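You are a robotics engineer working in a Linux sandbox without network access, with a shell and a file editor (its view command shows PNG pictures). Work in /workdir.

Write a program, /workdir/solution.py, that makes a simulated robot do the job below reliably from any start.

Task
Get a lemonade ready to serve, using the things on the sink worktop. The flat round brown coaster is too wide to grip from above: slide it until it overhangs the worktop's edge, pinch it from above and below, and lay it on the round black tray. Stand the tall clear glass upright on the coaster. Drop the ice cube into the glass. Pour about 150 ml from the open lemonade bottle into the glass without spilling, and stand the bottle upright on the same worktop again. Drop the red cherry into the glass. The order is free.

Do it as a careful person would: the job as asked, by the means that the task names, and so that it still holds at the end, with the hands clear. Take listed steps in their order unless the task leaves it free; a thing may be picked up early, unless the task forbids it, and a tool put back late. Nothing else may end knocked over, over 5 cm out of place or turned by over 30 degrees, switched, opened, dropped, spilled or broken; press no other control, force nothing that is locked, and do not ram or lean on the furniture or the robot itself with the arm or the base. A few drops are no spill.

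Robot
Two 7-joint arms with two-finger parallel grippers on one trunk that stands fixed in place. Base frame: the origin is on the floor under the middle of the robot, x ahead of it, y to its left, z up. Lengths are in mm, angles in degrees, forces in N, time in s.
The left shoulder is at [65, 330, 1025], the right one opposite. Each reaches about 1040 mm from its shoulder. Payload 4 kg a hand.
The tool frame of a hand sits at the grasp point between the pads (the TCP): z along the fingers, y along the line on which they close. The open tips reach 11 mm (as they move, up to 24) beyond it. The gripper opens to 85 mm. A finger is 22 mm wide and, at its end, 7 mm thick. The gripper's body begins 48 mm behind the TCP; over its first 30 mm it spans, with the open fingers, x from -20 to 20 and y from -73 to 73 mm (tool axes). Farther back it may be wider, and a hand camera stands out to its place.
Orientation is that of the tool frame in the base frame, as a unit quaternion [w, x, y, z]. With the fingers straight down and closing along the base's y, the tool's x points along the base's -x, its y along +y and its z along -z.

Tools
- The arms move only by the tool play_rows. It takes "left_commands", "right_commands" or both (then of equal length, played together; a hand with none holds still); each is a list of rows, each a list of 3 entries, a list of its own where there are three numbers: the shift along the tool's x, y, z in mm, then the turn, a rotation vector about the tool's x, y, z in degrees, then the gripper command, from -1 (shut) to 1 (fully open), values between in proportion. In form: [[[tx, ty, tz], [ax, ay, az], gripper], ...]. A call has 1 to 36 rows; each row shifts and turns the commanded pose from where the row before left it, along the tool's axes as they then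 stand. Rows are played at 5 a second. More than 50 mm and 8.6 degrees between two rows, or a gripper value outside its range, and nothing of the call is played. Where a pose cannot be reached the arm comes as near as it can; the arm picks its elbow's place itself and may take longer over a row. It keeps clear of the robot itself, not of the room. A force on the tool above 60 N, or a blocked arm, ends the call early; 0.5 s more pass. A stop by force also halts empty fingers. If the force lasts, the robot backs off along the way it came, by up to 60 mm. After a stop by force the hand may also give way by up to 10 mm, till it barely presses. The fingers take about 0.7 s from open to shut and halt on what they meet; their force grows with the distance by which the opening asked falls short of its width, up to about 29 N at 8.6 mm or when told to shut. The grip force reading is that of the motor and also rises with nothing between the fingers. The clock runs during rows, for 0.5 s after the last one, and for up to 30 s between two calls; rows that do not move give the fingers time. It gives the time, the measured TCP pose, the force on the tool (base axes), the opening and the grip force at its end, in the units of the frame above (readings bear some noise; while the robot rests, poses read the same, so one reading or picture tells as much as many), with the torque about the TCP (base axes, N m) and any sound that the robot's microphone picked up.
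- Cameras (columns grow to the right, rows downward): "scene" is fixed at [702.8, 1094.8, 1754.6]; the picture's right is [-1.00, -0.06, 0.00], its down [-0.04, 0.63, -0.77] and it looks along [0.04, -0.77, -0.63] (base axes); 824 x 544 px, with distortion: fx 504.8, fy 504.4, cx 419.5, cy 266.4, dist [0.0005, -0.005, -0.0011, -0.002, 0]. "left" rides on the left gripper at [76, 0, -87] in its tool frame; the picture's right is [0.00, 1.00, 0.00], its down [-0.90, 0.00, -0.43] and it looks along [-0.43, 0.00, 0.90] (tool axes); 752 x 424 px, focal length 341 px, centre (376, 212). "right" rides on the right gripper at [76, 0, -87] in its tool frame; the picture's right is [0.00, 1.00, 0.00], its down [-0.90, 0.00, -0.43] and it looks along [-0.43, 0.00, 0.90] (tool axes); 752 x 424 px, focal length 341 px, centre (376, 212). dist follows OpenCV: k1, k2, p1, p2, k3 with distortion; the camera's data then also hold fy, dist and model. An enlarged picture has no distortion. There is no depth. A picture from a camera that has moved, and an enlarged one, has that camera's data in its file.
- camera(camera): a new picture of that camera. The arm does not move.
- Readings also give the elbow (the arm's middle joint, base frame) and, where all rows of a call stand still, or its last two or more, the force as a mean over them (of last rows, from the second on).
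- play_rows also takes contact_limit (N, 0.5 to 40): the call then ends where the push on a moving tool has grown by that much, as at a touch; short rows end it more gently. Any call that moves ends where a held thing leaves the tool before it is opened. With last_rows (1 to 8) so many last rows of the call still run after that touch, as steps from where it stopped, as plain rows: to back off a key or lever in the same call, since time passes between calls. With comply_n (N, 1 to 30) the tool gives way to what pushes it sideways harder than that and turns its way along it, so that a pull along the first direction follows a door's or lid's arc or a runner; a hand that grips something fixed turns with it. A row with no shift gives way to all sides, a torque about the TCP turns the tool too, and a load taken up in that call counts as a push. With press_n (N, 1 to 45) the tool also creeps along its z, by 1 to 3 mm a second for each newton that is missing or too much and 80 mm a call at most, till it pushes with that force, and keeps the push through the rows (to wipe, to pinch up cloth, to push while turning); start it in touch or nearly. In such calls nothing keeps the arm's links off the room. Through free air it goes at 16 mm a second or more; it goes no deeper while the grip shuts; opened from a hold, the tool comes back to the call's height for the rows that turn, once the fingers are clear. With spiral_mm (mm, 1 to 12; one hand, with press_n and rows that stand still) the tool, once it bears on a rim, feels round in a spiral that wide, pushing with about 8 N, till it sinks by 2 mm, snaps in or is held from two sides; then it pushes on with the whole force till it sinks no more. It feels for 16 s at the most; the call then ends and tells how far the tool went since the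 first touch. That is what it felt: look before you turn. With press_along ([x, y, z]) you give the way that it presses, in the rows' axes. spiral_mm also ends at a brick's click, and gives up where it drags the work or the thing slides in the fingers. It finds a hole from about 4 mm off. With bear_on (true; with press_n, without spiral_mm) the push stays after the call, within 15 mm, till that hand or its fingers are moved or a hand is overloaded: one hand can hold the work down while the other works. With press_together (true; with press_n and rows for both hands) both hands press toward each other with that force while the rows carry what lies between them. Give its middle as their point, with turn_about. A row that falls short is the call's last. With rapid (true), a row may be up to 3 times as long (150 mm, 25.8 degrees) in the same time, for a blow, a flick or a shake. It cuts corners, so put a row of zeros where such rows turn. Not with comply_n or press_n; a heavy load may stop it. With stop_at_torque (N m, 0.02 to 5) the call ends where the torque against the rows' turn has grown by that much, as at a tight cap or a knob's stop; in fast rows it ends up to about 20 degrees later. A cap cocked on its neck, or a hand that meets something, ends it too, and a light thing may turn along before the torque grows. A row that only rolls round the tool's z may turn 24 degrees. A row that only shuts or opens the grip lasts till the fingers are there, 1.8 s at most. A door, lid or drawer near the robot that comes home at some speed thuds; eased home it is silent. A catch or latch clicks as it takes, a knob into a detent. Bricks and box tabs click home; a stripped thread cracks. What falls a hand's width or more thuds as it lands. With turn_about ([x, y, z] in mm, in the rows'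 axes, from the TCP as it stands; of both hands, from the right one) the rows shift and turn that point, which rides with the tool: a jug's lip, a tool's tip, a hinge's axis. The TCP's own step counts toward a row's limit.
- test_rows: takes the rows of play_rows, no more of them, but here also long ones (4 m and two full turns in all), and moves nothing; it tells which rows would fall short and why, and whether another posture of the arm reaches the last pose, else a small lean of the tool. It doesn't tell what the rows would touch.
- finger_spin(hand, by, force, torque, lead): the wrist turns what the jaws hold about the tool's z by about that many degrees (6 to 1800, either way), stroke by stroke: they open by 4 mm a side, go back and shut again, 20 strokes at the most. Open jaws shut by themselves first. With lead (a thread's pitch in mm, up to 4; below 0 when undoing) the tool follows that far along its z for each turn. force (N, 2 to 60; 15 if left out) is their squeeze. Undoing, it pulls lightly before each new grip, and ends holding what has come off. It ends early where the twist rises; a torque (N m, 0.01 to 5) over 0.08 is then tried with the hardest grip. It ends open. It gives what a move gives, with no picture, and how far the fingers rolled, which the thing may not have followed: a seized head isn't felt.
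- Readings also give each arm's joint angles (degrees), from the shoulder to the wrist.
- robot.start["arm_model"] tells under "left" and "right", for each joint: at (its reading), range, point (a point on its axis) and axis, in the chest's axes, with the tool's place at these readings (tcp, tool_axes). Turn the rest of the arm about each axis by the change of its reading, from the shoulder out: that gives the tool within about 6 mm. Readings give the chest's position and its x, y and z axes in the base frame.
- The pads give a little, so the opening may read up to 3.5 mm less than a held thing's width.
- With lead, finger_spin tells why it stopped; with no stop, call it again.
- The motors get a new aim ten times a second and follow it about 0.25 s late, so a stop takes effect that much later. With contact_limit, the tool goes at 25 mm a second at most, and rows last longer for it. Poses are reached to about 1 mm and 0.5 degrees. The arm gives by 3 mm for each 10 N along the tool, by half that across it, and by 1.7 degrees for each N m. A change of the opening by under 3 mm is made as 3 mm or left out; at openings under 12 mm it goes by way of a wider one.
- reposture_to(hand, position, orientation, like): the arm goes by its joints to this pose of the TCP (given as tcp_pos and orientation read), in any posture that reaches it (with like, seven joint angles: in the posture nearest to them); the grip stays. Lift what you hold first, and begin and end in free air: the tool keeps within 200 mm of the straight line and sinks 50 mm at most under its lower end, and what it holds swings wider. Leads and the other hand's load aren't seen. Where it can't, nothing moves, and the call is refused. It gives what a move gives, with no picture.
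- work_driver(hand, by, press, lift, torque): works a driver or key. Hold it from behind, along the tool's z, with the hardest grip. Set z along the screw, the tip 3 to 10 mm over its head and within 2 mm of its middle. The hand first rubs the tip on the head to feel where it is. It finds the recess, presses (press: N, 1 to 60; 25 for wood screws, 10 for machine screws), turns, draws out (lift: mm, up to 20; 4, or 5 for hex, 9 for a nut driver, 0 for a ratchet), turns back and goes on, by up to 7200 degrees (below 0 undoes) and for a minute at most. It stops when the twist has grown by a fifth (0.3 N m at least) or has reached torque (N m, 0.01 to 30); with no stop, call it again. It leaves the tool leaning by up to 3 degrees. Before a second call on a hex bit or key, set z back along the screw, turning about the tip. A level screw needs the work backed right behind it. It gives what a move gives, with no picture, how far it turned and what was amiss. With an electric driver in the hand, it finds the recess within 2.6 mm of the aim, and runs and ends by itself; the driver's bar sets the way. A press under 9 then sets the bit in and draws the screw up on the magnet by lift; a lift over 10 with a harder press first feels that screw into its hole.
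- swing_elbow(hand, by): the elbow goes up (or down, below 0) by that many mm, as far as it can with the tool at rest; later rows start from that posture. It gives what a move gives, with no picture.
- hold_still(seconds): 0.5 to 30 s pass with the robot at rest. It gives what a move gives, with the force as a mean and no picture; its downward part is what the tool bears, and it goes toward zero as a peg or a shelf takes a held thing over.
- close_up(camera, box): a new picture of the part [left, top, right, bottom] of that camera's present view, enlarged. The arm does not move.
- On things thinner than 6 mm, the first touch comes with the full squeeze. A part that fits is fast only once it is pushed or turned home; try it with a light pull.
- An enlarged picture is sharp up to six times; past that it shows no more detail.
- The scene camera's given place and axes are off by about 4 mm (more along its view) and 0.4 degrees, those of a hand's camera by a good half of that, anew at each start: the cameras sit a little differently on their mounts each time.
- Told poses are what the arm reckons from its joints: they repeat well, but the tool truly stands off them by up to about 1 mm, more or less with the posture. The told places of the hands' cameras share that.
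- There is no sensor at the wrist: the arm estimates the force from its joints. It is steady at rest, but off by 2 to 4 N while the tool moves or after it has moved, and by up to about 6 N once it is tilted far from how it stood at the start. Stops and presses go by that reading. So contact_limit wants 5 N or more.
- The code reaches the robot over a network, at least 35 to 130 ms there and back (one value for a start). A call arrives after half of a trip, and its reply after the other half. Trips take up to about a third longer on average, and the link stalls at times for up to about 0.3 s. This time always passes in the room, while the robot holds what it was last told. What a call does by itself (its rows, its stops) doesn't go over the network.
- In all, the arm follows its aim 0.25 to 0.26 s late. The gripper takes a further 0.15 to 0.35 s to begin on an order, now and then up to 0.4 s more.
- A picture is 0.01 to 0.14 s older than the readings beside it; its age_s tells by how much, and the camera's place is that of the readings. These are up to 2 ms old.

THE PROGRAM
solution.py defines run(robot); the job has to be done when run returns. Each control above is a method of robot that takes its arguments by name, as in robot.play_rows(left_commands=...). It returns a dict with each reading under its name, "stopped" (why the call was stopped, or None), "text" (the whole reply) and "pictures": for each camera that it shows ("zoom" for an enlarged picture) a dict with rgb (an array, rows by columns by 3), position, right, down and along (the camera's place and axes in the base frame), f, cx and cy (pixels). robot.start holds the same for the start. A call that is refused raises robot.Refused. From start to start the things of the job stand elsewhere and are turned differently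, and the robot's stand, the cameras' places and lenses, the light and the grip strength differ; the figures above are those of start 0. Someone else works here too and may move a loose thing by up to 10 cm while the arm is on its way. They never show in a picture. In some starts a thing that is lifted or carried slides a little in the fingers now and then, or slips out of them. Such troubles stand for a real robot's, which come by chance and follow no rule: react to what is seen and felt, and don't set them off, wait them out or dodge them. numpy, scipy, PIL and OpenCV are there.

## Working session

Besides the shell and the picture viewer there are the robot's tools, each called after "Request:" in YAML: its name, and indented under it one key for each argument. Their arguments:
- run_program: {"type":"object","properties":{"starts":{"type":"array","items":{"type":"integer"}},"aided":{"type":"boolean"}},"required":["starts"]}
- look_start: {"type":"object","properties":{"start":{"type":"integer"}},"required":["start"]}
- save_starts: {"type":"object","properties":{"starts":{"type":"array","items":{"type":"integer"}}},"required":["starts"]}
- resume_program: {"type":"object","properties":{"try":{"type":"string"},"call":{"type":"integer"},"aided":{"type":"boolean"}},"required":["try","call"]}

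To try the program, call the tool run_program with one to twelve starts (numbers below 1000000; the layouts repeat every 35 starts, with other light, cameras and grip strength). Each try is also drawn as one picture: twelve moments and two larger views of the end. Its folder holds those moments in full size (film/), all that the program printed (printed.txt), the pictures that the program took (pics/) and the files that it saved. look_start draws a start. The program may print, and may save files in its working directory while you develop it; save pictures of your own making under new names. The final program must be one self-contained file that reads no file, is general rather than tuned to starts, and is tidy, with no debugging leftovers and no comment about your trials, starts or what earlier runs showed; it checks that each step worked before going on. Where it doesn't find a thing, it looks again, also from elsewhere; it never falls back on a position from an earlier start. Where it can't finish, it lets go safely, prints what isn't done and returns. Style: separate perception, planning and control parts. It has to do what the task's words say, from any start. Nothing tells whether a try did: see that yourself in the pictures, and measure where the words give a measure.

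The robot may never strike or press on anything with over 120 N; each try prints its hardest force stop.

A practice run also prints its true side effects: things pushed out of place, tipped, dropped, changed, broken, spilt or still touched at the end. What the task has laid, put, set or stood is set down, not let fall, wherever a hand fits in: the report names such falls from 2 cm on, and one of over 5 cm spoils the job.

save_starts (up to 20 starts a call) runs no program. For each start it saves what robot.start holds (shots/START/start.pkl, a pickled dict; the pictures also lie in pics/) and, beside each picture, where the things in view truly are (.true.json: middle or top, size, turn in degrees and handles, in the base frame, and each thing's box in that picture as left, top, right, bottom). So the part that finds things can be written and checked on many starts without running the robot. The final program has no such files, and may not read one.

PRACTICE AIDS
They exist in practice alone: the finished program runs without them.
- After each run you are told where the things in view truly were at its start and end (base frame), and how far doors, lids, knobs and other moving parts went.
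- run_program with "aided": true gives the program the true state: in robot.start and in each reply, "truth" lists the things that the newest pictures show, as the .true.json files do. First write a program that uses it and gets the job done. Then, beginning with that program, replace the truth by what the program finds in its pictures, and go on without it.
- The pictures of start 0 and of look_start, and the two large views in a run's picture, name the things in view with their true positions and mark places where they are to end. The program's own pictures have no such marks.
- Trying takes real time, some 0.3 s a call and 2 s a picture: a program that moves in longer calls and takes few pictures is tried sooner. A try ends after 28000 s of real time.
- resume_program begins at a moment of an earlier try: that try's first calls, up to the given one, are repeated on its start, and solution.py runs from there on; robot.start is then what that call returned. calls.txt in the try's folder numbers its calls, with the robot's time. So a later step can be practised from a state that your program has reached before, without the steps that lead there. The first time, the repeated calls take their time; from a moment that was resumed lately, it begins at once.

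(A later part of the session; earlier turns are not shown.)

View /workdir/dev/v.png

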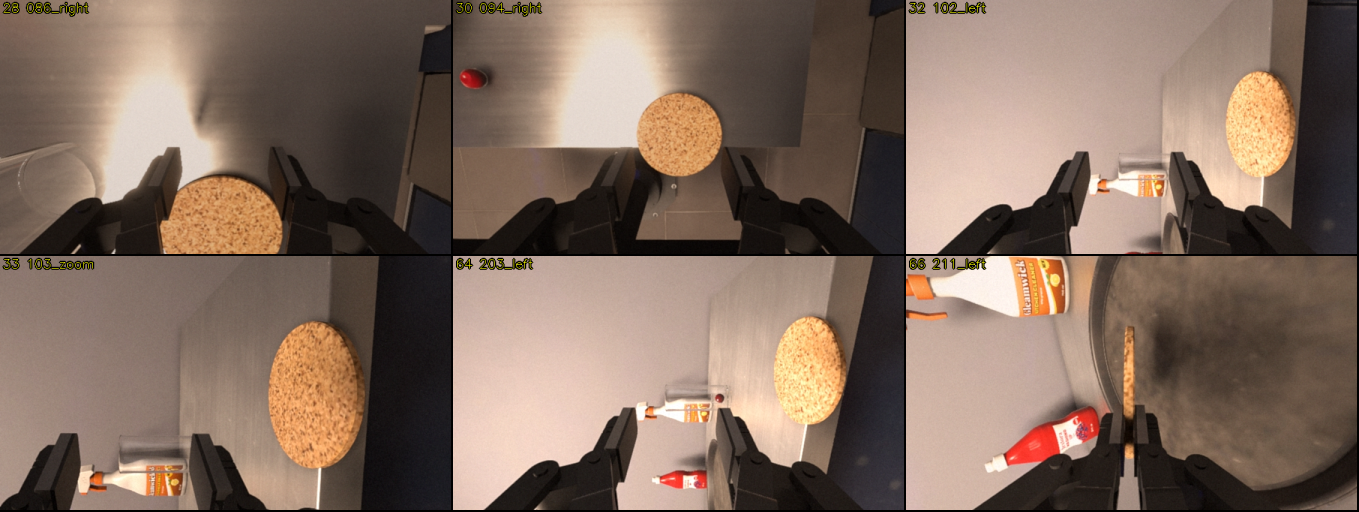

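```bash
cd /workdir; cmp solution.py dev/solution_final3.py && echo same; ls; ls dev src
```

```text
same
__pycache__
dev
pics
runs
shots
solution.py
src
start0
dev:
aid.py
build.sh
cache
cl.py
cs.py
ds.py
ed.py
ev.sh
exp1.py
exp10.py
exp2.py
exp3.py
exp4.py
exp5.py
exp6.py
exp7.py
exp8.py
exp9.py
exp_base.py
fin.py
fin2.py
gauge_ds.py
grip_stats.sh
lev.py
lg.sh
lint.py
log.py
m0.png
m1.png
m2.png
m3.png
ml.sh
mock.py
mon.sh
mont.py
nolog.py
ov.py
par.sh
pr.sh
pv.py
replay.py
rv.py
solution_bench.py
solution_final1.py
solution_final2.py
solution_final3.py
solution_run021.py
solution_run024.py
solution_run035.py
summ.py
sv.py
t_235.py
t_235b.py
t_cal.py
t_cal2.py
t_cal3.py
t_close.py
t_close2.py
t_close3.py
t_co.py
t_crop.py
t_crop2.py
t_dbg.py
t_drag.py
t_far.py
t_g0.py
t_g1.py
t_g2.py
t_g3.py
t_g4.py
t_g5.py
t_g6.py
t_held.py
t_held2.py
t_ice.py
t_ice3.py
t_ice4.py
t_ice5.py
t_ice6.py
t_ice7.py
t_ice8.py
t_ice9.py
t_ik.py
t_lev.py
t_lev2.py
t_lv.py
t_moment.py
t_moves.py
t_near.py
t_neck.py
t_new.py
t_new2.py
t_ov.py
t_pat.py
t_plan.py
t_prof.py
t_rank.py
t_rank2.py
t_rim.py
t_rz.py
t_rz2.py
t_scene.py
t_slide.py
t_small.py
t_sur.py
t_sv1.py
t_tour.py
truth.py
truth_room.py
util.py
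v.png
v1.png

src:
00_head.py
05_things.py
10_geometry.py
15_world.py
20_picture.py
22_patterns.py
24_find.py
26_pour_sight.py
30_arm.py
32_judge.py
34_moves.py
36_planner.py
40_control.py
50_job.py
52_look.py
53_pouring.py
54_steps.py
56_pour.py
```

```bash
cd /workdir; cat src/05_things.py src/26_pour_sight.py src/34_moves.py
```

```text
# Sizes of the things, in mm.
WORKTOP_HEIGHT, WORKTOP_DEPTH = 910.0, 610.0
TRAY_RADIUS, TRAY_RIM, TRAY_FLOOR = 175.0, 24.0, 4.0
COASTER_RADIUS, COASTER_THICKNESS = 50.0, 6.0
GLASS_RADIUS, GLASS_HEIGHT, GLASS_FLOOR = 32.0, 150.0, 14.0
GLASS_BORE = (27.5, 29.5)    # inner radius at the floor and at the rim
BOTTLE_RADIUS, BOTTLE_HEIGHT, MOUTH_RADIUS = 33.0, 232.0, 12.5
ICE_SIDE, ICE_HEIGHT = 26.0, 24.0
CHERRY_RADIUS = 10.0
WIDTHS = {"coaster": COASTER_THICKNESS, "glass": 2 * GLASS_RADIUS, "bottle": 2 * BOTTLE_RADIUS, "ice": ICE_SIDE,
          "cherry": 2 * CHERRY_RADIUS}
MASSES = {"glass": 0.3, "bottle": 0.55}      # kg
SERVING = 150.0                              # ml
DISPLACES = {"ice": 15.0, "cherry": 4.0}     # ml


def inner_radius(height):
    return np.interp(height, (GLASS_FLOOR, GLASS_HEIGHT), GLASS_BORE)


def volume_up_to(height):
    """What the glass holds up to this height over its foot, in ml."""
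    low, high = GLASS_BORE[0], inner_radius(height)
    return math.pi * (height - GLASS_FLOOR) * (low * low + low * high + high * high) / 3000


class Gauge:
    """Reads the level in the glass for a camera that stands still.

    The far wall is brighter below the surface: a step that was not there while the wall was dry.
    """

    HEIGHTS = np.arange(0.0, GLASS_HEIGHT, 0.5)
    STEP = np.repeat([1.0, 0.0, -1.0], (8, 3, 8)) / 8
    FIRST, LATER = 0.15, 0.08    # the sizes from which a step counts, against the brightness of the dry wall

    def __init__(self, picture, glass, filled):
        """filled: the ml that are in the glass already."""
        far = -arc(1.0, 0.0, 31, 60)[:, 0] @ turn(UP, azimuth_of(picture.position - glass)).T
        heights = self.HEIGHTS[:, None, None]
        self.points = glass + inner_radius(heights) * far + heights * UP
        self.level = np.interp(filled, volume_up_to(self.HEIGHTS), self.HEIGHTS)
        self.walls, self.dry_from, self.has_risen = [self.wall(picture)], [self.level], False

    def wall(self, picture):
        """The light that comes from the far wall, by height and direction."""
        colours = picture.sample(cv2.GaussianBlur(np.float32(picture.rgb), (0, 0), 0.7), picture.project(self.points))
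        return (np.maximum(colours, 1.0) ** 2.2).mean(2)

    def steps(self, wall):
        """For each height, the step that is new against all views of it dry, bar one."""
        before, above = np.array(self.walls), self.HEIGHTS > 105
        exposures = np.median(before[:, above] / wall[above], (1, 2), keepdims=True)
        changes = (wall * exposures - before) / (2.2 * np.median(before[0, np.abs(self.HEIGHTS - 65) < 20]))
        steps = np.median(ndimage.correlate1d(changes, self.STEP, axis=1), axis=2)
        ranked = np.sort(np.where(self.HEIGHTS > np.array(self.dry_from)[:, None], steps, np.inf), axis=0)[:2]
        return np.where(np.isfinite(ranked), ranked, 0.0).max(0)

    def read(self, picture):
        """The ml up to the surface; None if it is not seen."""
        wall, rises = self.wall(picture), self.HEIGHTS - self.level
        steps = self.steps(wall) * (rises > -14) * (rises < 32)
        clear = self.HEIGHTS[steps > max(self.LATER if self.has_risen else self.FIRST, 0.2 * steps.max())]
        if len(clear):
            self.level = self.HEIGHTS[np.argmax(steps * (np.abs(clear[-1] - 2 - self.HEIGHTS) <= 2))]
            self.has_risen = True
        if len(clear) or not self.has_risen:
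            self.walls.append(wall)
            self.dry_from.append(self.level + 6 * self.has_risen)
        return volume_up_to(max(GLASS_FLOOR, self.level)) if len(clear) else None


NECK = Pattern(np.vstack([arc(15.5, 217, 20), arc(MOUTH_RADIUS - 1, BOTTLE_HEIGHT, 12),
                          flanks([(28, 162), (13, 205)], 5)]),
               (0, 4.0, 0, 0), rings(12, (14.5, 217)), rings(12, (21, 217), (8, 200)))

HELD = {"glass": PATTERNS["glass"][0], "bottle": NECK}


def find_slide(picture, pose, hold, sideways):
    """How far the held glass or bottle is seen off its place in the hand: along itself, and along the fingers."""
    if hold.name not in HELD:
        return np.zeros(3)
    view = picture.in_frame(Pose(pose.place(hold.foot), pose.R @ hold.upright.T))
    shifts = np.array([along * UP + across * heading(hold.azimuth) for along in np.arange(-76.0, 25.0)
                       for across in np.arange(-sideways, sideways + 1.0, 1.5)])
    scores, seen = HELD[hold.name].match(view, shifts, 1.5)
    scores *= seen > 0.3
    best = shifts[scores.argmax()]
    return best if scores.max() > 0.48 and np.linalg.norm(best) > 3.5 else np.zeros(3)


def sighting(target, R, below, distance):
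    """The pose with axes R whose camera has the target at this distance, so many degrees under the fingers' line."""
    ray = np.array([-np.sin(np.radians(below)), 0.0, np.cos(np.radians(below))])
    return holding(EYE + distance * ray, target, R)


def lowest_corner(opening, pitch):
    """In the tool frame: the middle of the fingertips' lower edge, for a hand that is pitched down."""
    return np.array([-11.0 if pitch < 90 else 0.0, 0.0, fingertip(opening)])


def pad_point(opening, pitch, height):
    """In the tool frame: the point that lies so high over the fingertips' lower edge, and best within the pads."""
    inward, p = np.interp(pitch, (50, 70, 90), (0.7 * height, 0.85 * height, 11.0)), np.radians(pitch)
    return np.array([inward - 11.0, 0.0, fingertip(opening) - (height - inward * np.cos(p)) / np.sin(p)])


def station(side, arm):
    """A plan that has an idle hand out of the other arm's way."""
    outward = 55.0 if side == "left" else -55.0
    pose = Pose(arm.shoulder + heading(outward) * 400 + UP * 245, aim(outward, 70))
    return Plan(side, (pose,), (arm.postures_for([pose])[0],), legs=(Leg([pose]),))


@dataclass
class Tilt:
    """Poses of the hand that tip the bottle about its lip over the glass."""
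    hold: Hold
    glass: np.ndarray
    azimuth: float     # where the hand points
    sense: float       # +1 tips the bottle's mouth to the hand's right

    ANGLES = (0, 30, 45, 60, 75, 90, 110)
    SHORT = (100, 40, 10, 8, 7, 7, 7)          # of the lip, before the middle of the glass
    ABOVE = (140, 110, 75, 38, 24, 20, 20)     # of the lip, over the rim

    @property
    def flow(self):
        return heading(self.azimuth - 90 * self.sense)

    def lip(self, angle):
        short, above = np.interp(angle, self.ANGLES, self.SHORT), np.interp(angle, self.ANGLES, self.ABOVE)
        return self.glass - self.flow * short + UP * (GLASS_HEIGHT + above)

    def pose(self, angle):
        lip = UP * BOTTLE_HEIGHT + heading(self.hold.azimuth - 90 * self.sense) * (MOUTH_RADIUS - 2)
        R = turn(heading(self.azimuth), self.sense * angle) @ self.hold.level(self.azimuth)
        return holding(self.hold.point(lip), self.lip(angle), R)

    def poses(self, begin, end):
        between = [angle for angle in self.ANGLES if min(begin, end) < angle < max(begin, end)]
        return [self.pose(angle) for angle in sorted(between, reverse=end < begin) + [end]]


class Dosing:
    """Decides how the bottle is tipped, from the amounts that are seen in the glass after each step."""

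    YIELD, WEIR = 25.0, 15.0    # ml that a degree frees; ml that flow in a step at one degree over the brim

    def __init__(self, amount):
        self.amount, self.gain = amount, 0.0

    def note(self, amount):
        self.amount, self.gain = amount, float(np.clip(amount - self.amount, 0.0, 18.0))

    def is_enough(self):
        """Whether the stream that is still under way makes up what is missing."""
        return self.amount + 0.7 * self.gain >= SERVING

    def step(self):
        """Degrees by which to tip on, for a flow that dwindles as the glass fills."""
        wanted = float(np.clip((SERVING - self.amount) / 3, 4.0, 12.0))
        return wanted / self.YIELD + 0.6 * (wanted - self.gain) / self.WEIR


class Moves:
    """The ways in which each thing can be handled. A stage yields the legs that might follow a plan."""

    TOP_GRASPS = (  # the pitch; that of the look before, and its sight line, oblique because steel glares from above
        (40, 40, 12), (50, 50, 4), (90, 90, 38), (82, 82, 44), (68, 50, 4), (90, 50, 4))
    FITS = (  # room between the pads, margin, how far off the thing's middle (of its width), and the cost of that
        (36, MARGIN, 0, 0.0), (20, MARGIN, 0, 0.7), (11, 0.0, 0, 2.5), (11, 0.0, -0.3, 4.0), (11, 0.0, 0.3, 4.0))
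    FORK_OPENING, PINCH_OPENING, LAY_OPENING = 55.0, 50.0, 26.0
    RESTS_INSIDE = 15.0    # of the coaster's middle, behind the worktop's edge
    LIFT = 66.0            # of a carried thing's foot: it clears the tray's rim even if the thing slides a little

    def __init__(self, arms, world):
        self.arms, self.world = arms, world

    def azimuths(self, side, place, widest, step):
        """Directions in which a hand may point at a place, with their turn from the arm's own."""
        outward = azimuth_of(place - self.arms[side].shoulder)
        return [(outward + swing, abs(swing)) for swing in np.arange(-widest, widest + 1, step)]

    def reach_cost(self, side, place):
        return apart(place, self.arms[side].shoulder) / 400

    # ---- a free hand ----

    def views(self, target, azimuth, elevation, distance):
        """Poses from which the camera sees a target, as nearly as they may in this direction."""
        def stage(plan):
            for swing, nearer, below in itertools.product(range(-45, 46, 15), (1.0, 0.85, 1.2), (20, 10)):
                pose = sighting(target, aim(azimuth + swing, elevation - below), below, distance * nearer)
                yield Leg([pose], abs(swing) / 15 + abs(1 - nearer) * 6 + (below < 20) * 0.5
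                          + self.reach_cost(plan.side, target))
        return stage

    @staticmethod
    def transits(goal):
        """Ways to a pose: straight, or up, across and down."""
        def stage(plan):
            now = plan.poses[-1]
            yield Leg([goal])
            for height in (1130.0, 1210.0, 1290.0):
                over = [pose.at_height(max(height, pose.p[2])) for pose in (now, goal)]
                yield Leg(over + [goal], height / 2000)
                yield Leg([over[0], Pose(over[1].p, now.R), over[1], goal], 0.2 + height / 2000)
        return stage

    def heights(self, pose):
        """Poses in free air near this one, at which the arm can change its posture."""
        def stage(plan):
            inward = unit(vec(self.arms[plan.side].shoulder - pose.p, 0.0))
            for pull, height, lean in itertools.product((0, 80, 160, 240, -80), (1270, 1210, 1130), (0, 25)):
                high = Pose(pose.p + inward * pull, turn(np.cross(UP, inward), lean) @ pose.R)
                deep = max(0.0, self.world.worktop.coordinates(high.p)[0] - 150)
                yield Leg([high.at_height(max(height, pose.p[2]))],
                          abs(pull) / 200 + deep / 100 + (1270 - height) / 60 + lean / 15)
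        return stage

    # ---- the coaster ----

    def forks(self, slant):
        """Two fingertips are stood behind the coaster, to draw it to the edge at this slant."""
        place, azimuth = self.world.places["coaster"], self.world.worktop.azimuth + slant
        seated = np.sqrt(COASTER_RADIUS ** 2 - (self.FORK_OPENING / 2) ** 2)

        def stage(plan):
            for pitch in (75, 88, 60, 50):
                start = holding(lowest_corner(self.FORK_OPENING, pitch),
                                place + heading(azimuth) * (seated + 20) + UP * 1.5, aim(azimuth, pitch))
                touching = start.moved(-heading(azimuth) * (20 - 4.5 / np.tan(np.radians(pitch))))
                poses = [start.moved(-heading(azimuth) * back + UP * rise)
                         for back, rise in ((130, 130), (70, 60), (0, 25), (0, 0))]
                yield Leg(poses, abs(pitch - 75) / 30 + abs(slant) / 30 + self.reach_cost(plan.side, place),
                          self.FORK_OPENING, ("coaster",), takes=Hold.of("coaster", place, touching), looks=3)
        return stage

    def draws(self, plan):
        now, worktop = plan.poses[-1], self.world.worktop
        pull = -heading(plan.hold.azimuth)
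        inside = worktop.coordinates(now.place(plan.hold.foot))[0]
        end = now.moved(pull * (inside - self.RESTS_INSIDE) / (-pull @ heading(worktop.azimuth)))
        from_corner = worktop.coordinates(end.place(plan.hold.foot))[1] - worktop.right_end
        if from_corner > 28:
            yield Leg([end], max(0.0, 75 - from_corner) / 30, self.FORK_OPENING, carries=plan.hold)

    def leaves(self, plan):
        ahead = heading(plan.hold.azimuth)
        clear = plan.poses[-1].moved(ahead * 8)
        yield Leg([clear, clear.moved(UP * 30), clear.moved(UP * 110 - ahead * 50)], 0.0, self.FORK_OPENING,
                  ("coaster",))

    def shoves(self, plan):
        """Shut fingertips push a fallen coaster off the tray's rim: inward over the rim, or away along the worktop."""
        world, place, tray = self.world, self.world.places["coaster"], self.world.places["tray"]
        if any(world.rests_on(name, "coaster", COASTER_RADIUS) for name in DISPLACES):
            return    # it would ride on what lies under it
        outward = azimuth_of(place - tray)
        height, ways = 1.5, [heading(outward + off) * far for off in range(-90, 91, 10) for far in (60, 90, 120)]
        if world.beyond_rim(place) < 8:
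            height, ways = TRAY_RIM + 2.5, [heading(outward) * (88 - apart(place, tray))]
        for way in (way for way in ways if world.worktop.margin(place + way) > 20):
            room = min(gap_to_cylinder(np.linspace(place, place + way, 6)[1:], *cylinder).min()
                       for cylinder in world.cylinders(but=("tray", "coaster")))
            cost = (max(0.0, COASTER_RADIUS - room) / 6 + max(0.0, 95 - abs(world.beyond_rim(place + way))) / 12
                    + np.linalg.norm(way) / 100 + self.reach_cost(plan.side, place))
            for quarter, pitch in itertools.product(range(0, 360, 90), (85, 70)):
                R = aim(azimuth_of(way) + quarter, pitch)
                behind = holding(lowest_corner(0.0, pitch), vec(place, tray[2] + height) - unit(way) * 80, R)
                yield Leg([sighting(place, R, 20, distance) for distance in (300, 230)]
                          + [behind.moved(UP * 40), behind, behind.moved(way + unit(way) * 20)],
                          cost + (85 - pitch) / (15 if quarter else 5), 0.0, ("coaster",), margin=0.0)

    def pinches(self, plan):
        """A level hand takes the overhang by its faces, with the lower finger clear of the worktop."""
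        place, worktop = self.world.places["coaster"], self.world.worktop
        inside = worktop.coordinates(place)[0]
        for slant, roll in itertools.product(range(-50, 51, 10), (90, -90)):
            a = np.radians(slant)
            short = max(24.0, (inside + 5 + 11 * abs(np.sin(a))) / np.cos(a))
            if short < COASTER_RADIUS - 10:
                azimuth = worktop.azimuth + slant
                pinch = holding(UP * fingertip(0), place + UP * COASTER_THICKNESS / 2 - heading(azimuth) * short,
                                aim(azimuth, 0, roll))
                before = pinch.backed(45)
                yield Leg([before.moved(UP * 120), before, pinch], short / 12 + self.reach_cost(plan.side, place),
                          self.PINCH_OPENING, ("coaster",), takes=Hold.of("coaster", place, pinch), looks=1)

    def lays(self, plan):
        """The coaster is taken up and in over the worktop, and comes down on the tray with its far edge first."""
        hold, now, goal = plan.hold, plan.poses[-1], self.world.places["tray"] + UP * TRAY_FLOOR
        far_edge = hold.point(heading(hold.azimuth) * COASTER_RADIUS)
        for (azimuth, swing), (lift, inward, cost) in itertools.product(
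                self.azimuths(plan.side, goal, 60, 15), ((80, 60, 0.2), (80, 0, 1.2), (200, 60, 0.5), (200, 0, 1.5))):
            R = turn(heading(azimuth + 90), 40) @ hold.level(azimuth)
            down = holding(far_edge, goal + heading(azimuth) * COASTER_RADIUS + UP * 3, R)
            raised = now.moved(UP * lift + heading(self.world.worktop.azimuth) * inward)
            yield Leg([now.moved(UP * 18), raised, down.moved(UP * (lift - 15) - heading(azimuth) * 50), down],
                      swing / 60 + cost, COASTER_THICKNESS, carries=hold)

    def lowerings(self, plan):
        """The open lower finger takes the coaster's near edge down to the tray and slips out."""
        now = plan.poses[-1]
        ahead = unit(vec(now.R[:, 2], 0.0))
        far_edge = now.place(plan.hold.point(heading(plan.hold.azimuth) * COASTER_RADIUS))
        under = np.array([0.0, -np.sign(now.R[2, 1]) * (self.LAY_OPENING / 2 + 7), fingertip(self.LAY_OPENING)])
        low = holding(under, vec(far_edge - ahead * 90, self.world.places["tray"][2] + TRAY_FLOOR + 5), now.R)
        out = low.moved(-ahead * 20)
        yield Leg([low, out, out.moved(-ahead * 40 + UP * 110)], 0.0, self.LAY_OPENING, ("coaster",))

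    # ---- glass and bottle ----

    def side_grasps(self, name):
        place = self.world.places[name]
        styles, rise = {"glass": (((10, 88), (25, 98), (40, 115)), 0),
                        "bottle": (((0, 100), (12, 100), (20, 100)), 65)}[name]

        def stage(plan):
            for (azimuth, swing), (pitch, height) in itertools.product(self.azimuths(plan.side, place, 75, 15), styles):
                grasp = Pose(place + UP * height, aim(azimuth, pitch))
                poses = [grasp.backed(back).moved(UP * rise * share)
                         for back, share in ((150, 1), (90, 1), (66, 0.5), (44, 0), (22, 0), (0, 0))]
                yield Leg(poses, swing / 60 + pitch / 30 + self.reach_cost(plan.side, place),
                          ignore=(name,), takes=Hold.of(name, place, grasp), looks=5)
        return stage

    def detours(self, plan, end):
        """Ways for a load, with a cost for each: straight, nearer to the robot, high up, or first drawn in."""
        start, shoulder = self.lifted(plan), self.arms[plan.side].shoulder
        yield [start, end], 0.0
        for share, pull in itertools.product((0.15, 0.5), (100, 190)):
            between = start.toward(end, [share])[0]
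            yield [start, between.moved(unit(vec(shoulder - between.p, 0.0)) * pull), end], 0.2 + pull / 400
        yield [start, start.moved(UP * 140), end.at_height(start.p[2] + 140), end], 1.5
        inward = unit(vec(shoulder - start.p, 0.0)) * 110
        yield [plan.poses[-1].moved(inward + UP * 12), start.moved(inward), end], 3.0

    def lifted(self, plan):
        """The pose above the plan's last one in which the load's foot is at carrying height or more."""
        now = plan.poses[-1]
        return now.moved(UP * max(0.0, self.world.worktop.height + self.LIFT - now.place(plan.hold.foot)[2]))

    def carries(self, goal, halts=False):
        """The thing stays upright and is stood at the goal. It may halt where the camera sees the goal past it."""
        def stage(plan):
            hold, start = plan.hold, plan.poses[-1]
            for azimuth, swing in self.azimuths(plan.side, goal, 60, 20):
                down = holding(hold.foot, goal, hold.level(azimuth))
                over = holding(hold.foot, vec(goal, self.world.worktop.height + self.LIFT), down.R)
                aside = heading(azimuth + 90) * np.copysign(160, (start.p - goal) @ heading(azimuth + 90))
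                halt = over.moved(aside - heading(azimuth) * 150) if halts else over
                for way, cost in self.detours(plan, halt):
                    yield Leg(way + [over, down], cost + swing / 60, WIDTHS[hold.name], ("coaster",), hold)
        return stage

    @staticmethod
    def releases(plan):
        clear = plan.poses[-1].backed(85)
        rise = 65 if plan.hold.name == "bottle" else 10
        yield Leg([clear, clear.backed(45).moved(UP * rise)], ignore=(plan.hold.name,))

    def pour_starts(self, plan):
        """The bottle is brought beside the glass, so that it will pour toward the other arm."""
        glass = self.world.places["glass"]
        for azimuth, swing in self.azimuths(plan.side, glass, 45, 15):
            tilt = Tilt(plan.hold, glass, azimuth, 1.0 if plan.side == "left" else -1.0)
            for way, cost in self.detours(plan, tilt.pose(0)):
                yield Leg(way, cost + swing / 60, 2 * BOTTLE_RADIUS, carries=plan.hold, tilt=tilt)

    @staticmethod
    def pours(plan):
        tilt = plan.legs[-1].tilt
        yield Leg(tilt.poses(0, tilt.ANGLES[-1]), 0.0, 2 * BOTTLE_RADIUS, carries=plan.hold, tilt=tilt)

    def watches(self, tilt):
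        """The other hand looks across the stream, so steeply that the dark tray lies behind the surface."""
        target = tilt.glass + UP * 75

        def stage(plan):
            for slant, distance in itertools.product(range(20, 161, 10), (290, 340, 400)):
                azimuth = tilt.azimuth + tilt.sense * slant
                pose = holding(EYE, target + (UP * 0.67 - heading(azimuth)) * distance, aim(azimuth, 0))
                yield Leg([pose], abs(slant - 50) / 30 + distance / 100)
        return stage

    # ---- ice and cherry ----

    def top_grasps(self, name):
        place, width = self.world.places[name], WIDTHS[name]
        middle = place + UP * SHAPES[name][0][1] / 2

        def stage(plan):
            outward = azimuth_of(place - self.arms[plan.side].shoulder)
            azimuths = [(azimuth, swing / 90) for azimuth, swing in self.azimuths(plan.side, place, 120, 20)]
            if name == "ice":
                azimuths = [(self.world.ice_yaw + quarter + off,
                             abs(off) / 10 + abs(wrap(self.world.ice_yaw + quarter + off - outward)) / 90)
                            for quarter in range(0, 360, 90) for off in (0, -12, 12, -26, 26)]
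            for (azimuth, cost), (pitch, view_pitch, below) in itertools.product(azimuths, self.TOP_GRASPS):
                R = aim(azimuth, pitch)
                poses = [sighting(middle, aim(azimuth, view_pitch), below, distance) for distance in (260, 190)]
                cost += (pitch - view_pitch) / 60 + self.reach_cost(plan.side, place)
                cost += abs(pitch - 50) / 80 if name == "ice" else (90 - pitch) / 15
                for room, margin, off, tight in self.FITS:
                    grasp = holding(pad_point(width, pitch, middle[2] - place[2] - 2.0),
                                    middle + heading(azimuth) * off * width, R)
                    yield Leg(poses + [grasp.backed(45), grasp], cost + tight, width + room, (name, "coaster"),
                              takes=Hold.of(name, place, grasp), margin=margin)
        return stage

    def drops(self, plan):
        """The thing is brought to where the camera sees the glass's floor, then near the glass and over its mouth."""
        hold, start, glass = plan.hold, self.lifted(plan), self.world.places["glass"]
        middle = hold.point(UP * SHAPES[hold.name][0][1] / 2)
        taken = np.degrees(np.arcsin(-hold.upright[2, 2]))
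        for (azimuth, swing), pitch in itertools.product(self.azimuths(plan.side, glass, 60, 20), (30, 40, 50, 65)):
            view = sighting(glass + UP * 30, aim(azimuth, 23), 22, 320)
            over = holding(middle, glass + UP * (GLASS_HEIGHT + 24), aim(azimuth, pitch))
            near = over.moved(-heading(azimuth) * 75 + UP * 15)
            high = [pose.at_height(near.p[2] + 80) for pose in (start, view)]
            for way, more in ([start], 0.0), ([start, high[0]], 0.4), ([start, *high], 0.8):
                yield Leg(way + [view, near, over], swing / 60 + abs(pitch - taken) / 60 + more, WIDTHS[hold.name],
                          ("coaster",), hold, margin=0.0 if more else MARGIN)

    # ---- free places ----

    def free_places(self, name, near):
        """Places on the worktop where a thing would stand well apart from the others, nearest first."""
        worktop = self.world.worktop
        places = np.array([worktop.at(inward, leftward) for inward in range(80, 420, 40)
                           for leftward in range(-600, 600, 40)])
        room = np.minimum(self.world.gap_to_things(places, (name,)), worktop.margin(places) + 30)
        room = np.minimum(room, gap_to_cylinder(places, self.world.places["tray"], TRAY_RADIUS, TRAY_RIM) + 30)
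        return sorted(places[room > 100], key=lambda place: apart(place, near))
```

```bash
cd /workdir; cat src/53_pouring.py src/56_pour.py; ls runs | tail -30
```

```text
class Pouring:
    """One hand tips the bottle while the other one's camera watches the bottle's neck and the level."""

    RESTING, STEEPEST = 60.0, Tilt.ANGLES[-1]    # degrees

    def __init__(self, hand, watcher, tilt, glass, amount, displaced):
        """amount, displaced: the ml of lemonade in the glass, and those that ice and cherry take up."""
        self.hand, self.watcher, self.tilt, self.glass = hand, watcher, tilt, glass
        self.amount, self.displaced = amount, displaced
        self.angle, self.gauge = 0.0, None

    def tip_to(self, angle, pace=STEADY):
        poses, self.angle = self.tilt.poses(self.angle, angle), angle
        self.hand.move(poses, pace)

    def follow_neck(self):
        """Notices it if the bottle has slid in the fingers."""
        picture = self.watcher.picture(self.tilt.lip(self.angle) + corners(*[(-75, 75)] * 3))
        self.hand.hold = self.hand.hold.slid(find_slide(picture, self.hand.measured, self.hand.hold, 21))
        self.tilt = replace(self.tilt, hold=self.hand.hold)

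    def look(self):
        return self.watcher.picture(self.glass + corners((-45, 45), (-45, 45), (0, GLASS_HEIGHT + 65)))

    def measure(self):
        """Reads the amount in the glass; tells whether a surface was seen."""
        filled = self.gauge.read(self.look())
        if filled is not None:
            self.amount = max(0.0, filled - self.displaced)
        return filled is not None

    def stream(self):
        """Tips the bottle step by step until enough is in the glass, or the level cannot be followed."""
        dosing, blind = Dosing(self.amount), 0
        while not dosing.is_enough() and blind < 3 and self.angle < self.STEEPEST:
            self.angle += 0.0 if blind else dosing.step()
            self.hand.nudge(self.tilt.pose(self.angle))
            if self.measure():
                dosing.note(self.amount)
                blind = 0
            elif self.gauge.has_risen or self.angle > 92:
                blind += 1

    def serve(self):
        """Pours, lets the foam settle, and tops up what is then missing."""
        for angle in (0.0, 45.0):
            self.tip_to(angle)
            self.follow_neck()
        self.tip_to(self.RESTING, SLOW)
        self.gauge = Gauge(self.look(), self.glass, self.amount and self.amount + self.displaced)
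        begin = self.RESTING
        for _ in range(4):
            self.tip_to(begin, SLOW)
            self.stream()
            begin = self.angle - 1.5
            self.tip_to(self.RESTING)
            self.hand.link.call("hold_still", seconds=8)
            if self.measure() and self.amount > SERVING - 7:
                return

    # ---- the lemonade ----

    def pour(self):
        hand = self.holder("bottle") or self.take_upright("bottle", self.plans_for(Planner.pour, "bottle", "glass"))
        planner, glass = self.planner(), self.world.places["glass"]
        plan = self.onward(hand, planner.moves.pour_starts, planner.moves.pours, such_that=planner.watch)
        carry = plan.legs[0]
        self.carry_upright(hand, carry.poses)
        watcher = self.hands[self.begin(planner.watch(plan), "watch the glass").side]
        shift = self.shift_of("glass", watcher, glass)
        self.world = self.world.with_move("glass", glass + shift / 3)
        displaced = sum(volume for name, volume in DISPLACES.items() if self.lies(name, "glass", GLASS_RADIUS))
        pouring = Pouring(hand, watcher, replace(carry.tilt, glass=glass + shift / 3), glass + shift, self.poured,
                          displaced)
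        try:
            pouring.serve()
        finally:
            self.poured = max(self.poured, pouring.amount)
            if hand.has("bottle"):
                pouring.tip_to(0.0)

    def stand_bottle(self):
        """The bottle goes back to where it stood, or else to a free place."""
        home = self.world.places["bottle"]
        places = [home, home, *self.planner().moves.free_places("bottle", home)[::2]]
        self.stand(self.holder("bottle"), places[self.setbacks % len(places)])

    # ---- the whole job ----

    def steps(self):
        """The steps in the order in which they are tried; one that cannot be done yet is taken up again later."""
        coaster = Step("lay the coaster on the tray", self.lay_coaster, ("coaster",),
                       lambda: self.lies("coaster", "tray", 114) and self.world.downhill is None)
        glass = Step("stand the glass on the coaster", self.stand_glass, ("coaster", "glass"),
                     lambda: self.lies("glass", "coaster", 14), after=coaster)
        drops = [Step(f"drop the {name} into the glass", partial(self.drop, name), ("glass", name),
                      partial(self.lies, name, "glass", GLASS_RADIUS)) for name in ("ice", "cherry")]
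        pour = Step("pour the lemonade", self.pour, ("glass", "bottle"), lambda: self.poured > SERVING - 15,
                    after=glass)
        bottle = Step("stand the bottle on the worktop", self.stand_bottle, ("bottle",),
                      lambda: "bottle" in self.world.places and not self.holder("bottle"))
        return [coaster, glass, *drops, pour, bottle]

    def lies(self, name, base, within):
        return not self.holder(name) and self.world.rests_on(name, base, within)

    def recover(self, trouble):
        """Finds again what has slipped from a hand or gone out of sight; tells whether that worked."""
        if isinstance(trouble, Blocked):
            return trouble.name == "ice" and self.look_elsewhere("ice")
        lost = [trouble.name] if isinstance(trouble, Lost) else []
        for hand in self.hands.values():
            if hand.hold and not hand.has(hand.hold.name):
                name, below = hand.hold.name, hand.pose.place(hand.hold.foot)
                self.world = self.world.with_fall(name, below)
                hand.open_to(WIDTHS[name] + 25)
                lost.append(name)
        return all(self.relocate(name) for name in lost)

    def put_back(self):
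        """Stands what a hand holds where it was taken, so that it can be taken anew."""
        for hand in self.hands.values():
            if hand.hold:
                self.stand(hand, self.place_of(hand.hold.name))

    def attempt(self, step):
        """Tries a step until it is done, with a new grip now and then; tells whether it is."""
        for setbacks in range(12):
            if step.is_done():
                break
            self.setbacks = setbacks
            try:
                for name in step.needs:
                    self.place_of(name)
                if setbacks % 4 == 3 and any(hand.hold for hand in self.hands.values()):
                    self.put_back()
                else:
                    step.do()
            except (Trouble, LookupError, ValueError) as trouble:
                print(f"While trying to {step.what}: {trouble}.")
                if not self.recover(trouble):
                    break
        return step.is_done()

    def let_go(self):
        """Sets down whatever is still held: where it was taken, or else straight below the hand."""
        with suppress(Trouble):
            self.put_back()
        for side, hand in self.hands.items():
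            with suppress(Trouble):
                if hand.hold:
                    self.set_down(hand)
                self.stand_by(side)

    def work(self):
        """Does the job; gives the steps that are not done."""
        steps = self.steps()
        try:
            self.survey()
        except Lost as trouble:
            print(f"The worktop was not found: {trouble}.")
            return [step.what for step in steps]
        for step in steps * 3:
            if (step.after is None or step.after.is_done()) and not self.attempt(step):
                self.let_go()
        return [step.what for step in steps if not step.is_done()]


def run(robot):
    undone = Job(robot).work()
    print("Not done: " + "; ".join(undone) + "." if undone else "The lemonade is ready.")
047_start248
047_start249
047_start250
047_start251
047_start252
047_start253
048_start254
048_start255
048_start256
048_start257
048_start258
048_start259
048_start260
048_start261
048_start262
048_start263
048_start264
048_start265
049_start266
049_start267
049_start268
049_start269
049_start270
049_start271
049_start272
049_start273
049_start274
049_start275
049_start276
049_start277
```

```bash
cd /workdir; cat src/50_job.py src/36_planner.py; cat dev/build.sh
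```

```text
# ======================================================================
# The job
# ======================================================================

class Changed(Trouble):
    """Something is not where the plan had it, so that a new plan is needed."""


class Blocked(Trouble):
    """There is no plan for a step while the things stand as they do."""

    def __init__(self, name):
        super().__init__(f"no hand can get at the {name}")
        self.name = name


class Lost(Trouble):
    """A thing is not seen where it was looked for."""

    def __init__(self, name):
        super().__init__(f"the {name} is not in sight")
        self.name = name


class Crew:
    """Both hands, with what they know of the room: moves them about and keeps that knowledge fresh."""

    def __init__(self, robot):
        start = robot.start
        self.link = Link(robot)
        self.hands = {side: Hand(self.link, side) for side in SIDES}
        self.arms = {side: Arm(start["arm_model"][side], start["chest position"], start["chest axes"])
                     for side in SIDES}
        self.stations = {side: station(side, self.arms[side]) for side in SIDES}
        self.world, self.setbacks = None, 0

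    def holder(self, name):
        return next((hand for hand in self.hands.values() if hand.hold and hand.hold.name == name), None)

    def planner(self):
        """A planner that takes an idle arm to be at its station."""
        return self.planner_with({side: hand.state if hand.hold else self.stations[side]
                                  for side, hand in self.hands.items()})

    def present_planner(self):
        return self.planner_with({side: hand.state for side, hand in self.hands.items()})

    def planner_with(self, bystanders):
        return Planner(self.arms, self.world, bystanders, float(np.clip(self.setbacks - 1, 0, 4)) / 2)

    def straighten(self, hand):
        """Raises an elbow that has sunk to one side."""
        arm = self.arms[hand.side]
        if arm.swivel(arm.links(hand.posture[None]))[0] > 35:
            hand.raise_elbow()

    def onward(self, hand, *stages, such_that=bool):
        """The best plan that goes on from where the hand is, and that the robot can follow."""
        self.stand_by(OTHER[hand.side])
        self.straighten(hand)
        for plan in self.present_planner().onward(hand.state, *stages)[:6]:
            if hand.can_follow(plan.poses[1:]) and such_that(plan):
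                return plan
        raise Trouble(f"the {hand.side} hand has no way to go on")

    # ---- moving a free hand ----

    def travel(self, plan):
        """Brings a hand to the plan's first pose, in a posture that suits the plan; tells whether there was a way."""
        hand, planner = self.hands[plan.side], self.present_planner()
        hand.move(planner.escape(hand.state, hand.width), STEADY)
        hand.opening = plan.legs[0].opening
        if self.go_directly(hand, plan, planner.SUITABLE) and planner.suits(hand.state, plan):
            return True
        return self.go_with_swing(hand, plan) or self.go_directly(hand, plan, np.inf)

    def go_directly(self, hand, plan, limit):
        way = self.present_planner().direct_way(hand.state, plan, limit)
        if way is None or not hand.can_follow([*way, *plan.poses[1:]]):
            return False
        hand.move(way)
        self.straighten(hand)
        return True

    def go_with_swing(self, hand, plan):
        up, downs = self.present_planner().ways_with_swing(hand.state, plan)
        hand.move(up.poses[1:])
        for down in downs[:4]:
            if hand.swing(down.poses[0], down.postures[0]):
                hand.move(down.poses[1:])
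                self.straighten(hand)
                return True
        return False

    def stand_by(self, side):
        hand, plan = self.hands[side], self.stations[side]
        if not hand.hold and hand.pose.gap(plan.poses[0])[0] > 20 and not self.travel(plan):
            raise Trouble(f"the {side} hand cannot get out of the way")

    def begin(self, plans, what):
        """Brings a hand to the beginning of the first plan that the robot can follow."""
        firsts = list({id(plan.legs[0]): plan.legs[0] for plan in plans}.values())
        for alike in ([plan for plan in plans if plan.legs[0] is leg] for leg in firsts[:5]):
            hand = self.hands[alike[0].side]
            self.stand_by(OTHER[hand.side])
            if self.travel(alike[0]):
                for plan in alike:
                    if hand.can_follow(plan.poses):
                        return plan
        raise Trouble(f"no way was found to {what}")


class Planner:
    """Chooses the hand and the poses for a step. Each method gives its plans best first."""

    SUITABLE = 3.0    # the cost up to which a posture is as good as the planned one

    def __init__(self, arms, world, bystanders, variety=0.0):
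        self.arms, self.world, self.bystanders = arms, world, bystanders
        self.moves, self.judge = Moves(arms, world), Judge(arms, world, bystanders, variety)

    def supposing(self, name, place):
        return Planner(self.arms, self.world.with_place(name, place), self.bystanders, self.judge.variety)

    def by_either_hand(self, *stages, sides=SIDES):
        return sorted((plan for side in sides for plan in self.judge.search(Plan(side), *stages)),
                      key=lambda plan: plan.cost)

    def onward(self, state, *stages):
        """Plans that go on from where a hand is now."""
        return self.judge.search(state, *stages)

    # ---- the steps ----

    def push(self):
        """Draw the coaster to a place on the edge at which it can be pinched."""
        plans, moves = [], self.moves
        for slant in sorted(range(-60, 61, 12), key=abs):
            pushes = self.by_either_hand(moves.forks(slant), moves.draws, moves.leaves)
            if pushes:
                spot = pushes[0].legs[1].poses[-1].place(pushes[0].hold.foot)
                pinches = self.supposing("coaster", spot).pinch()
                plans += [replace(push, cost=push.cost + pinches[0].cost) for push in pushes if pinches]
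            if plans and min(plan.cost for plan in plans) < 8.5 + abs(slant) / 12:
                break
        return sorted(plans, key=lambda plan: plan.cost)

    def shove(self):
        return self.by_either_hand(self.moves.shoves)

    def pinch(self):
        return self.by_either_hand(self.moves.pinches, self.moves.lays, self.moves.lowerings)

    def shift(self, name, goal, halts=False):
        return self.by_either_hand(self.moves.side_grasps(name), self.moves.carries(goal, halts), self.moves.releases)

    def drop(self, name):
        return self.by_either_hand(self.moves.top_grasps(name), self.moves.drops)

    def pour(self):
        plans = self.by_either_hand(self.moves.side_grasps("bottle"), self.moves.pour_starts, self.moves.pours)
        return [plan for plan in plans if self.watch(plan)] or plans

    def watch(self, pouring):
        """Plans for the other hand that let it see a pouring and keep out of its way."""
        bystanders = {**self.bystanders, pouring.side: pouring.last_leg}
        return Judge(self.arms, self.world, bystanders, self.judge.variety).search(
            Plan(OTHER[pouring.side]), self.moves.watches(pouring.legs[-1].tilt))

    def make_room(self, plan_step, needed):
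        """Plans that stand the glass or the bottle aside, if that frees the way for a step that needs other things."""
        for name in ("glass", "bottle"):
            if name in needed or name not in self.world.places or self.world.rests_on(name, "tray", TRAY_RADIUS):
                continue
            if plan_step(self.supposing(name, None)):
                for place in self.moves.free_places(name, self.world.places[name])[:12]:
                    plans = self.shift(name, place)
                    if plans and plan_step(self.supposing(name, place)):
                        return plans
        return []

    # ---- getting there ----

    def escape(self, state, opening):
        """The short way out for a hand that stands too close to something; none if it stands free."""
        now = state.poses[-1]
        if self.judge.clearance(now, opening) > MARGIN + 4:
            return []
        ways = [[now, now.backed(back), now.backed(back).moved(UP * rise)]
                for back, rise in ((0, 110), (40, 90), (90, 60), (90, 0))]
        _, costs = self.judge.follow(state.side, ways, np.tile(state.postures[-1], (len(ways), 1)))
        room = [np.mean([min(self.judge.clearance(pose, opening), 20.0) for pose in sweep(way, 15.0, 5.0)])
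                for way in ways]
        return ways[np.argmax(room - np.minimum(costs, 100.0))][1:]

    def fitted(self, plan, arrivals):
        """Ways that arrive at the plan's first pose, dearer as they leave the arm less able to go on; best first."""
        postures = np.array([plan.postures[0]] + [way.postures[-1] for way in arrivals])
        _, costs = self.judge.follow(plan.side, [plan.poses[:1] + plan.poses] * len(postures), postures)
        costs, elbows = np.minimum(costs, 6.0), self.arms[plan.side].links(postures)[:, Arm.ELBOW]
        strays = np.linalg.norm(elbows - elbows[0], axis=1)
        extras = 3 * np.maximum(0, costs - costs[0]) + np.maximum(0, strays - 90) / 35
        return sorted((replace(way, cost=way.cost + extra) for way, extra in zip(arrivals, extras[1:])),
                      key=lambda way: way.cost)

    def suits(self, state, plan):
        """Whether an arm that has come to the plan's first pose is about as able to go on as was planned."""
        return self.fitted(plan, [state])[0].cost < self.SUITABLE

    def direct_way(self, state, plan, limit):
        """Poses that lead to the plan's first pose without a change of posture and within a cost, or None."""
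        ways = self.fitted(plan, self.onward(state, self.moves.transits(plan.poses[0])))
        return ways[0].poses[1:] if ways and ways[0].cost < limit else None

    def ways_with_swing(self, state, plan):
        """A way up into free air, and those that lead from there, in a new posture, down to the plan."""
        downs = self.fitted(plan, self.judge.search(Plan(plan.side), self.moves.heights(plan.poses[0]),
                                                    self.moves.transits(plan.poses[0])))
        options = [(up, [down for down in downs
                         if self.judge.swing_is_clear(plan.side, up.postures[-1], down.postures[0])])
                   for up in self.onward(state, self.moves.heights(state.poses[-1])) or [state]]
        return min(((up, downs) for up, downs in options if downs), key=lambda pair: pair[0].cost + pair[1][0].cost,
                   default=(state, []))
#!/bin/bash
cd /workdir; cat src/*.py "$@" > solution.py; python3 -m py_compile solution.py
```

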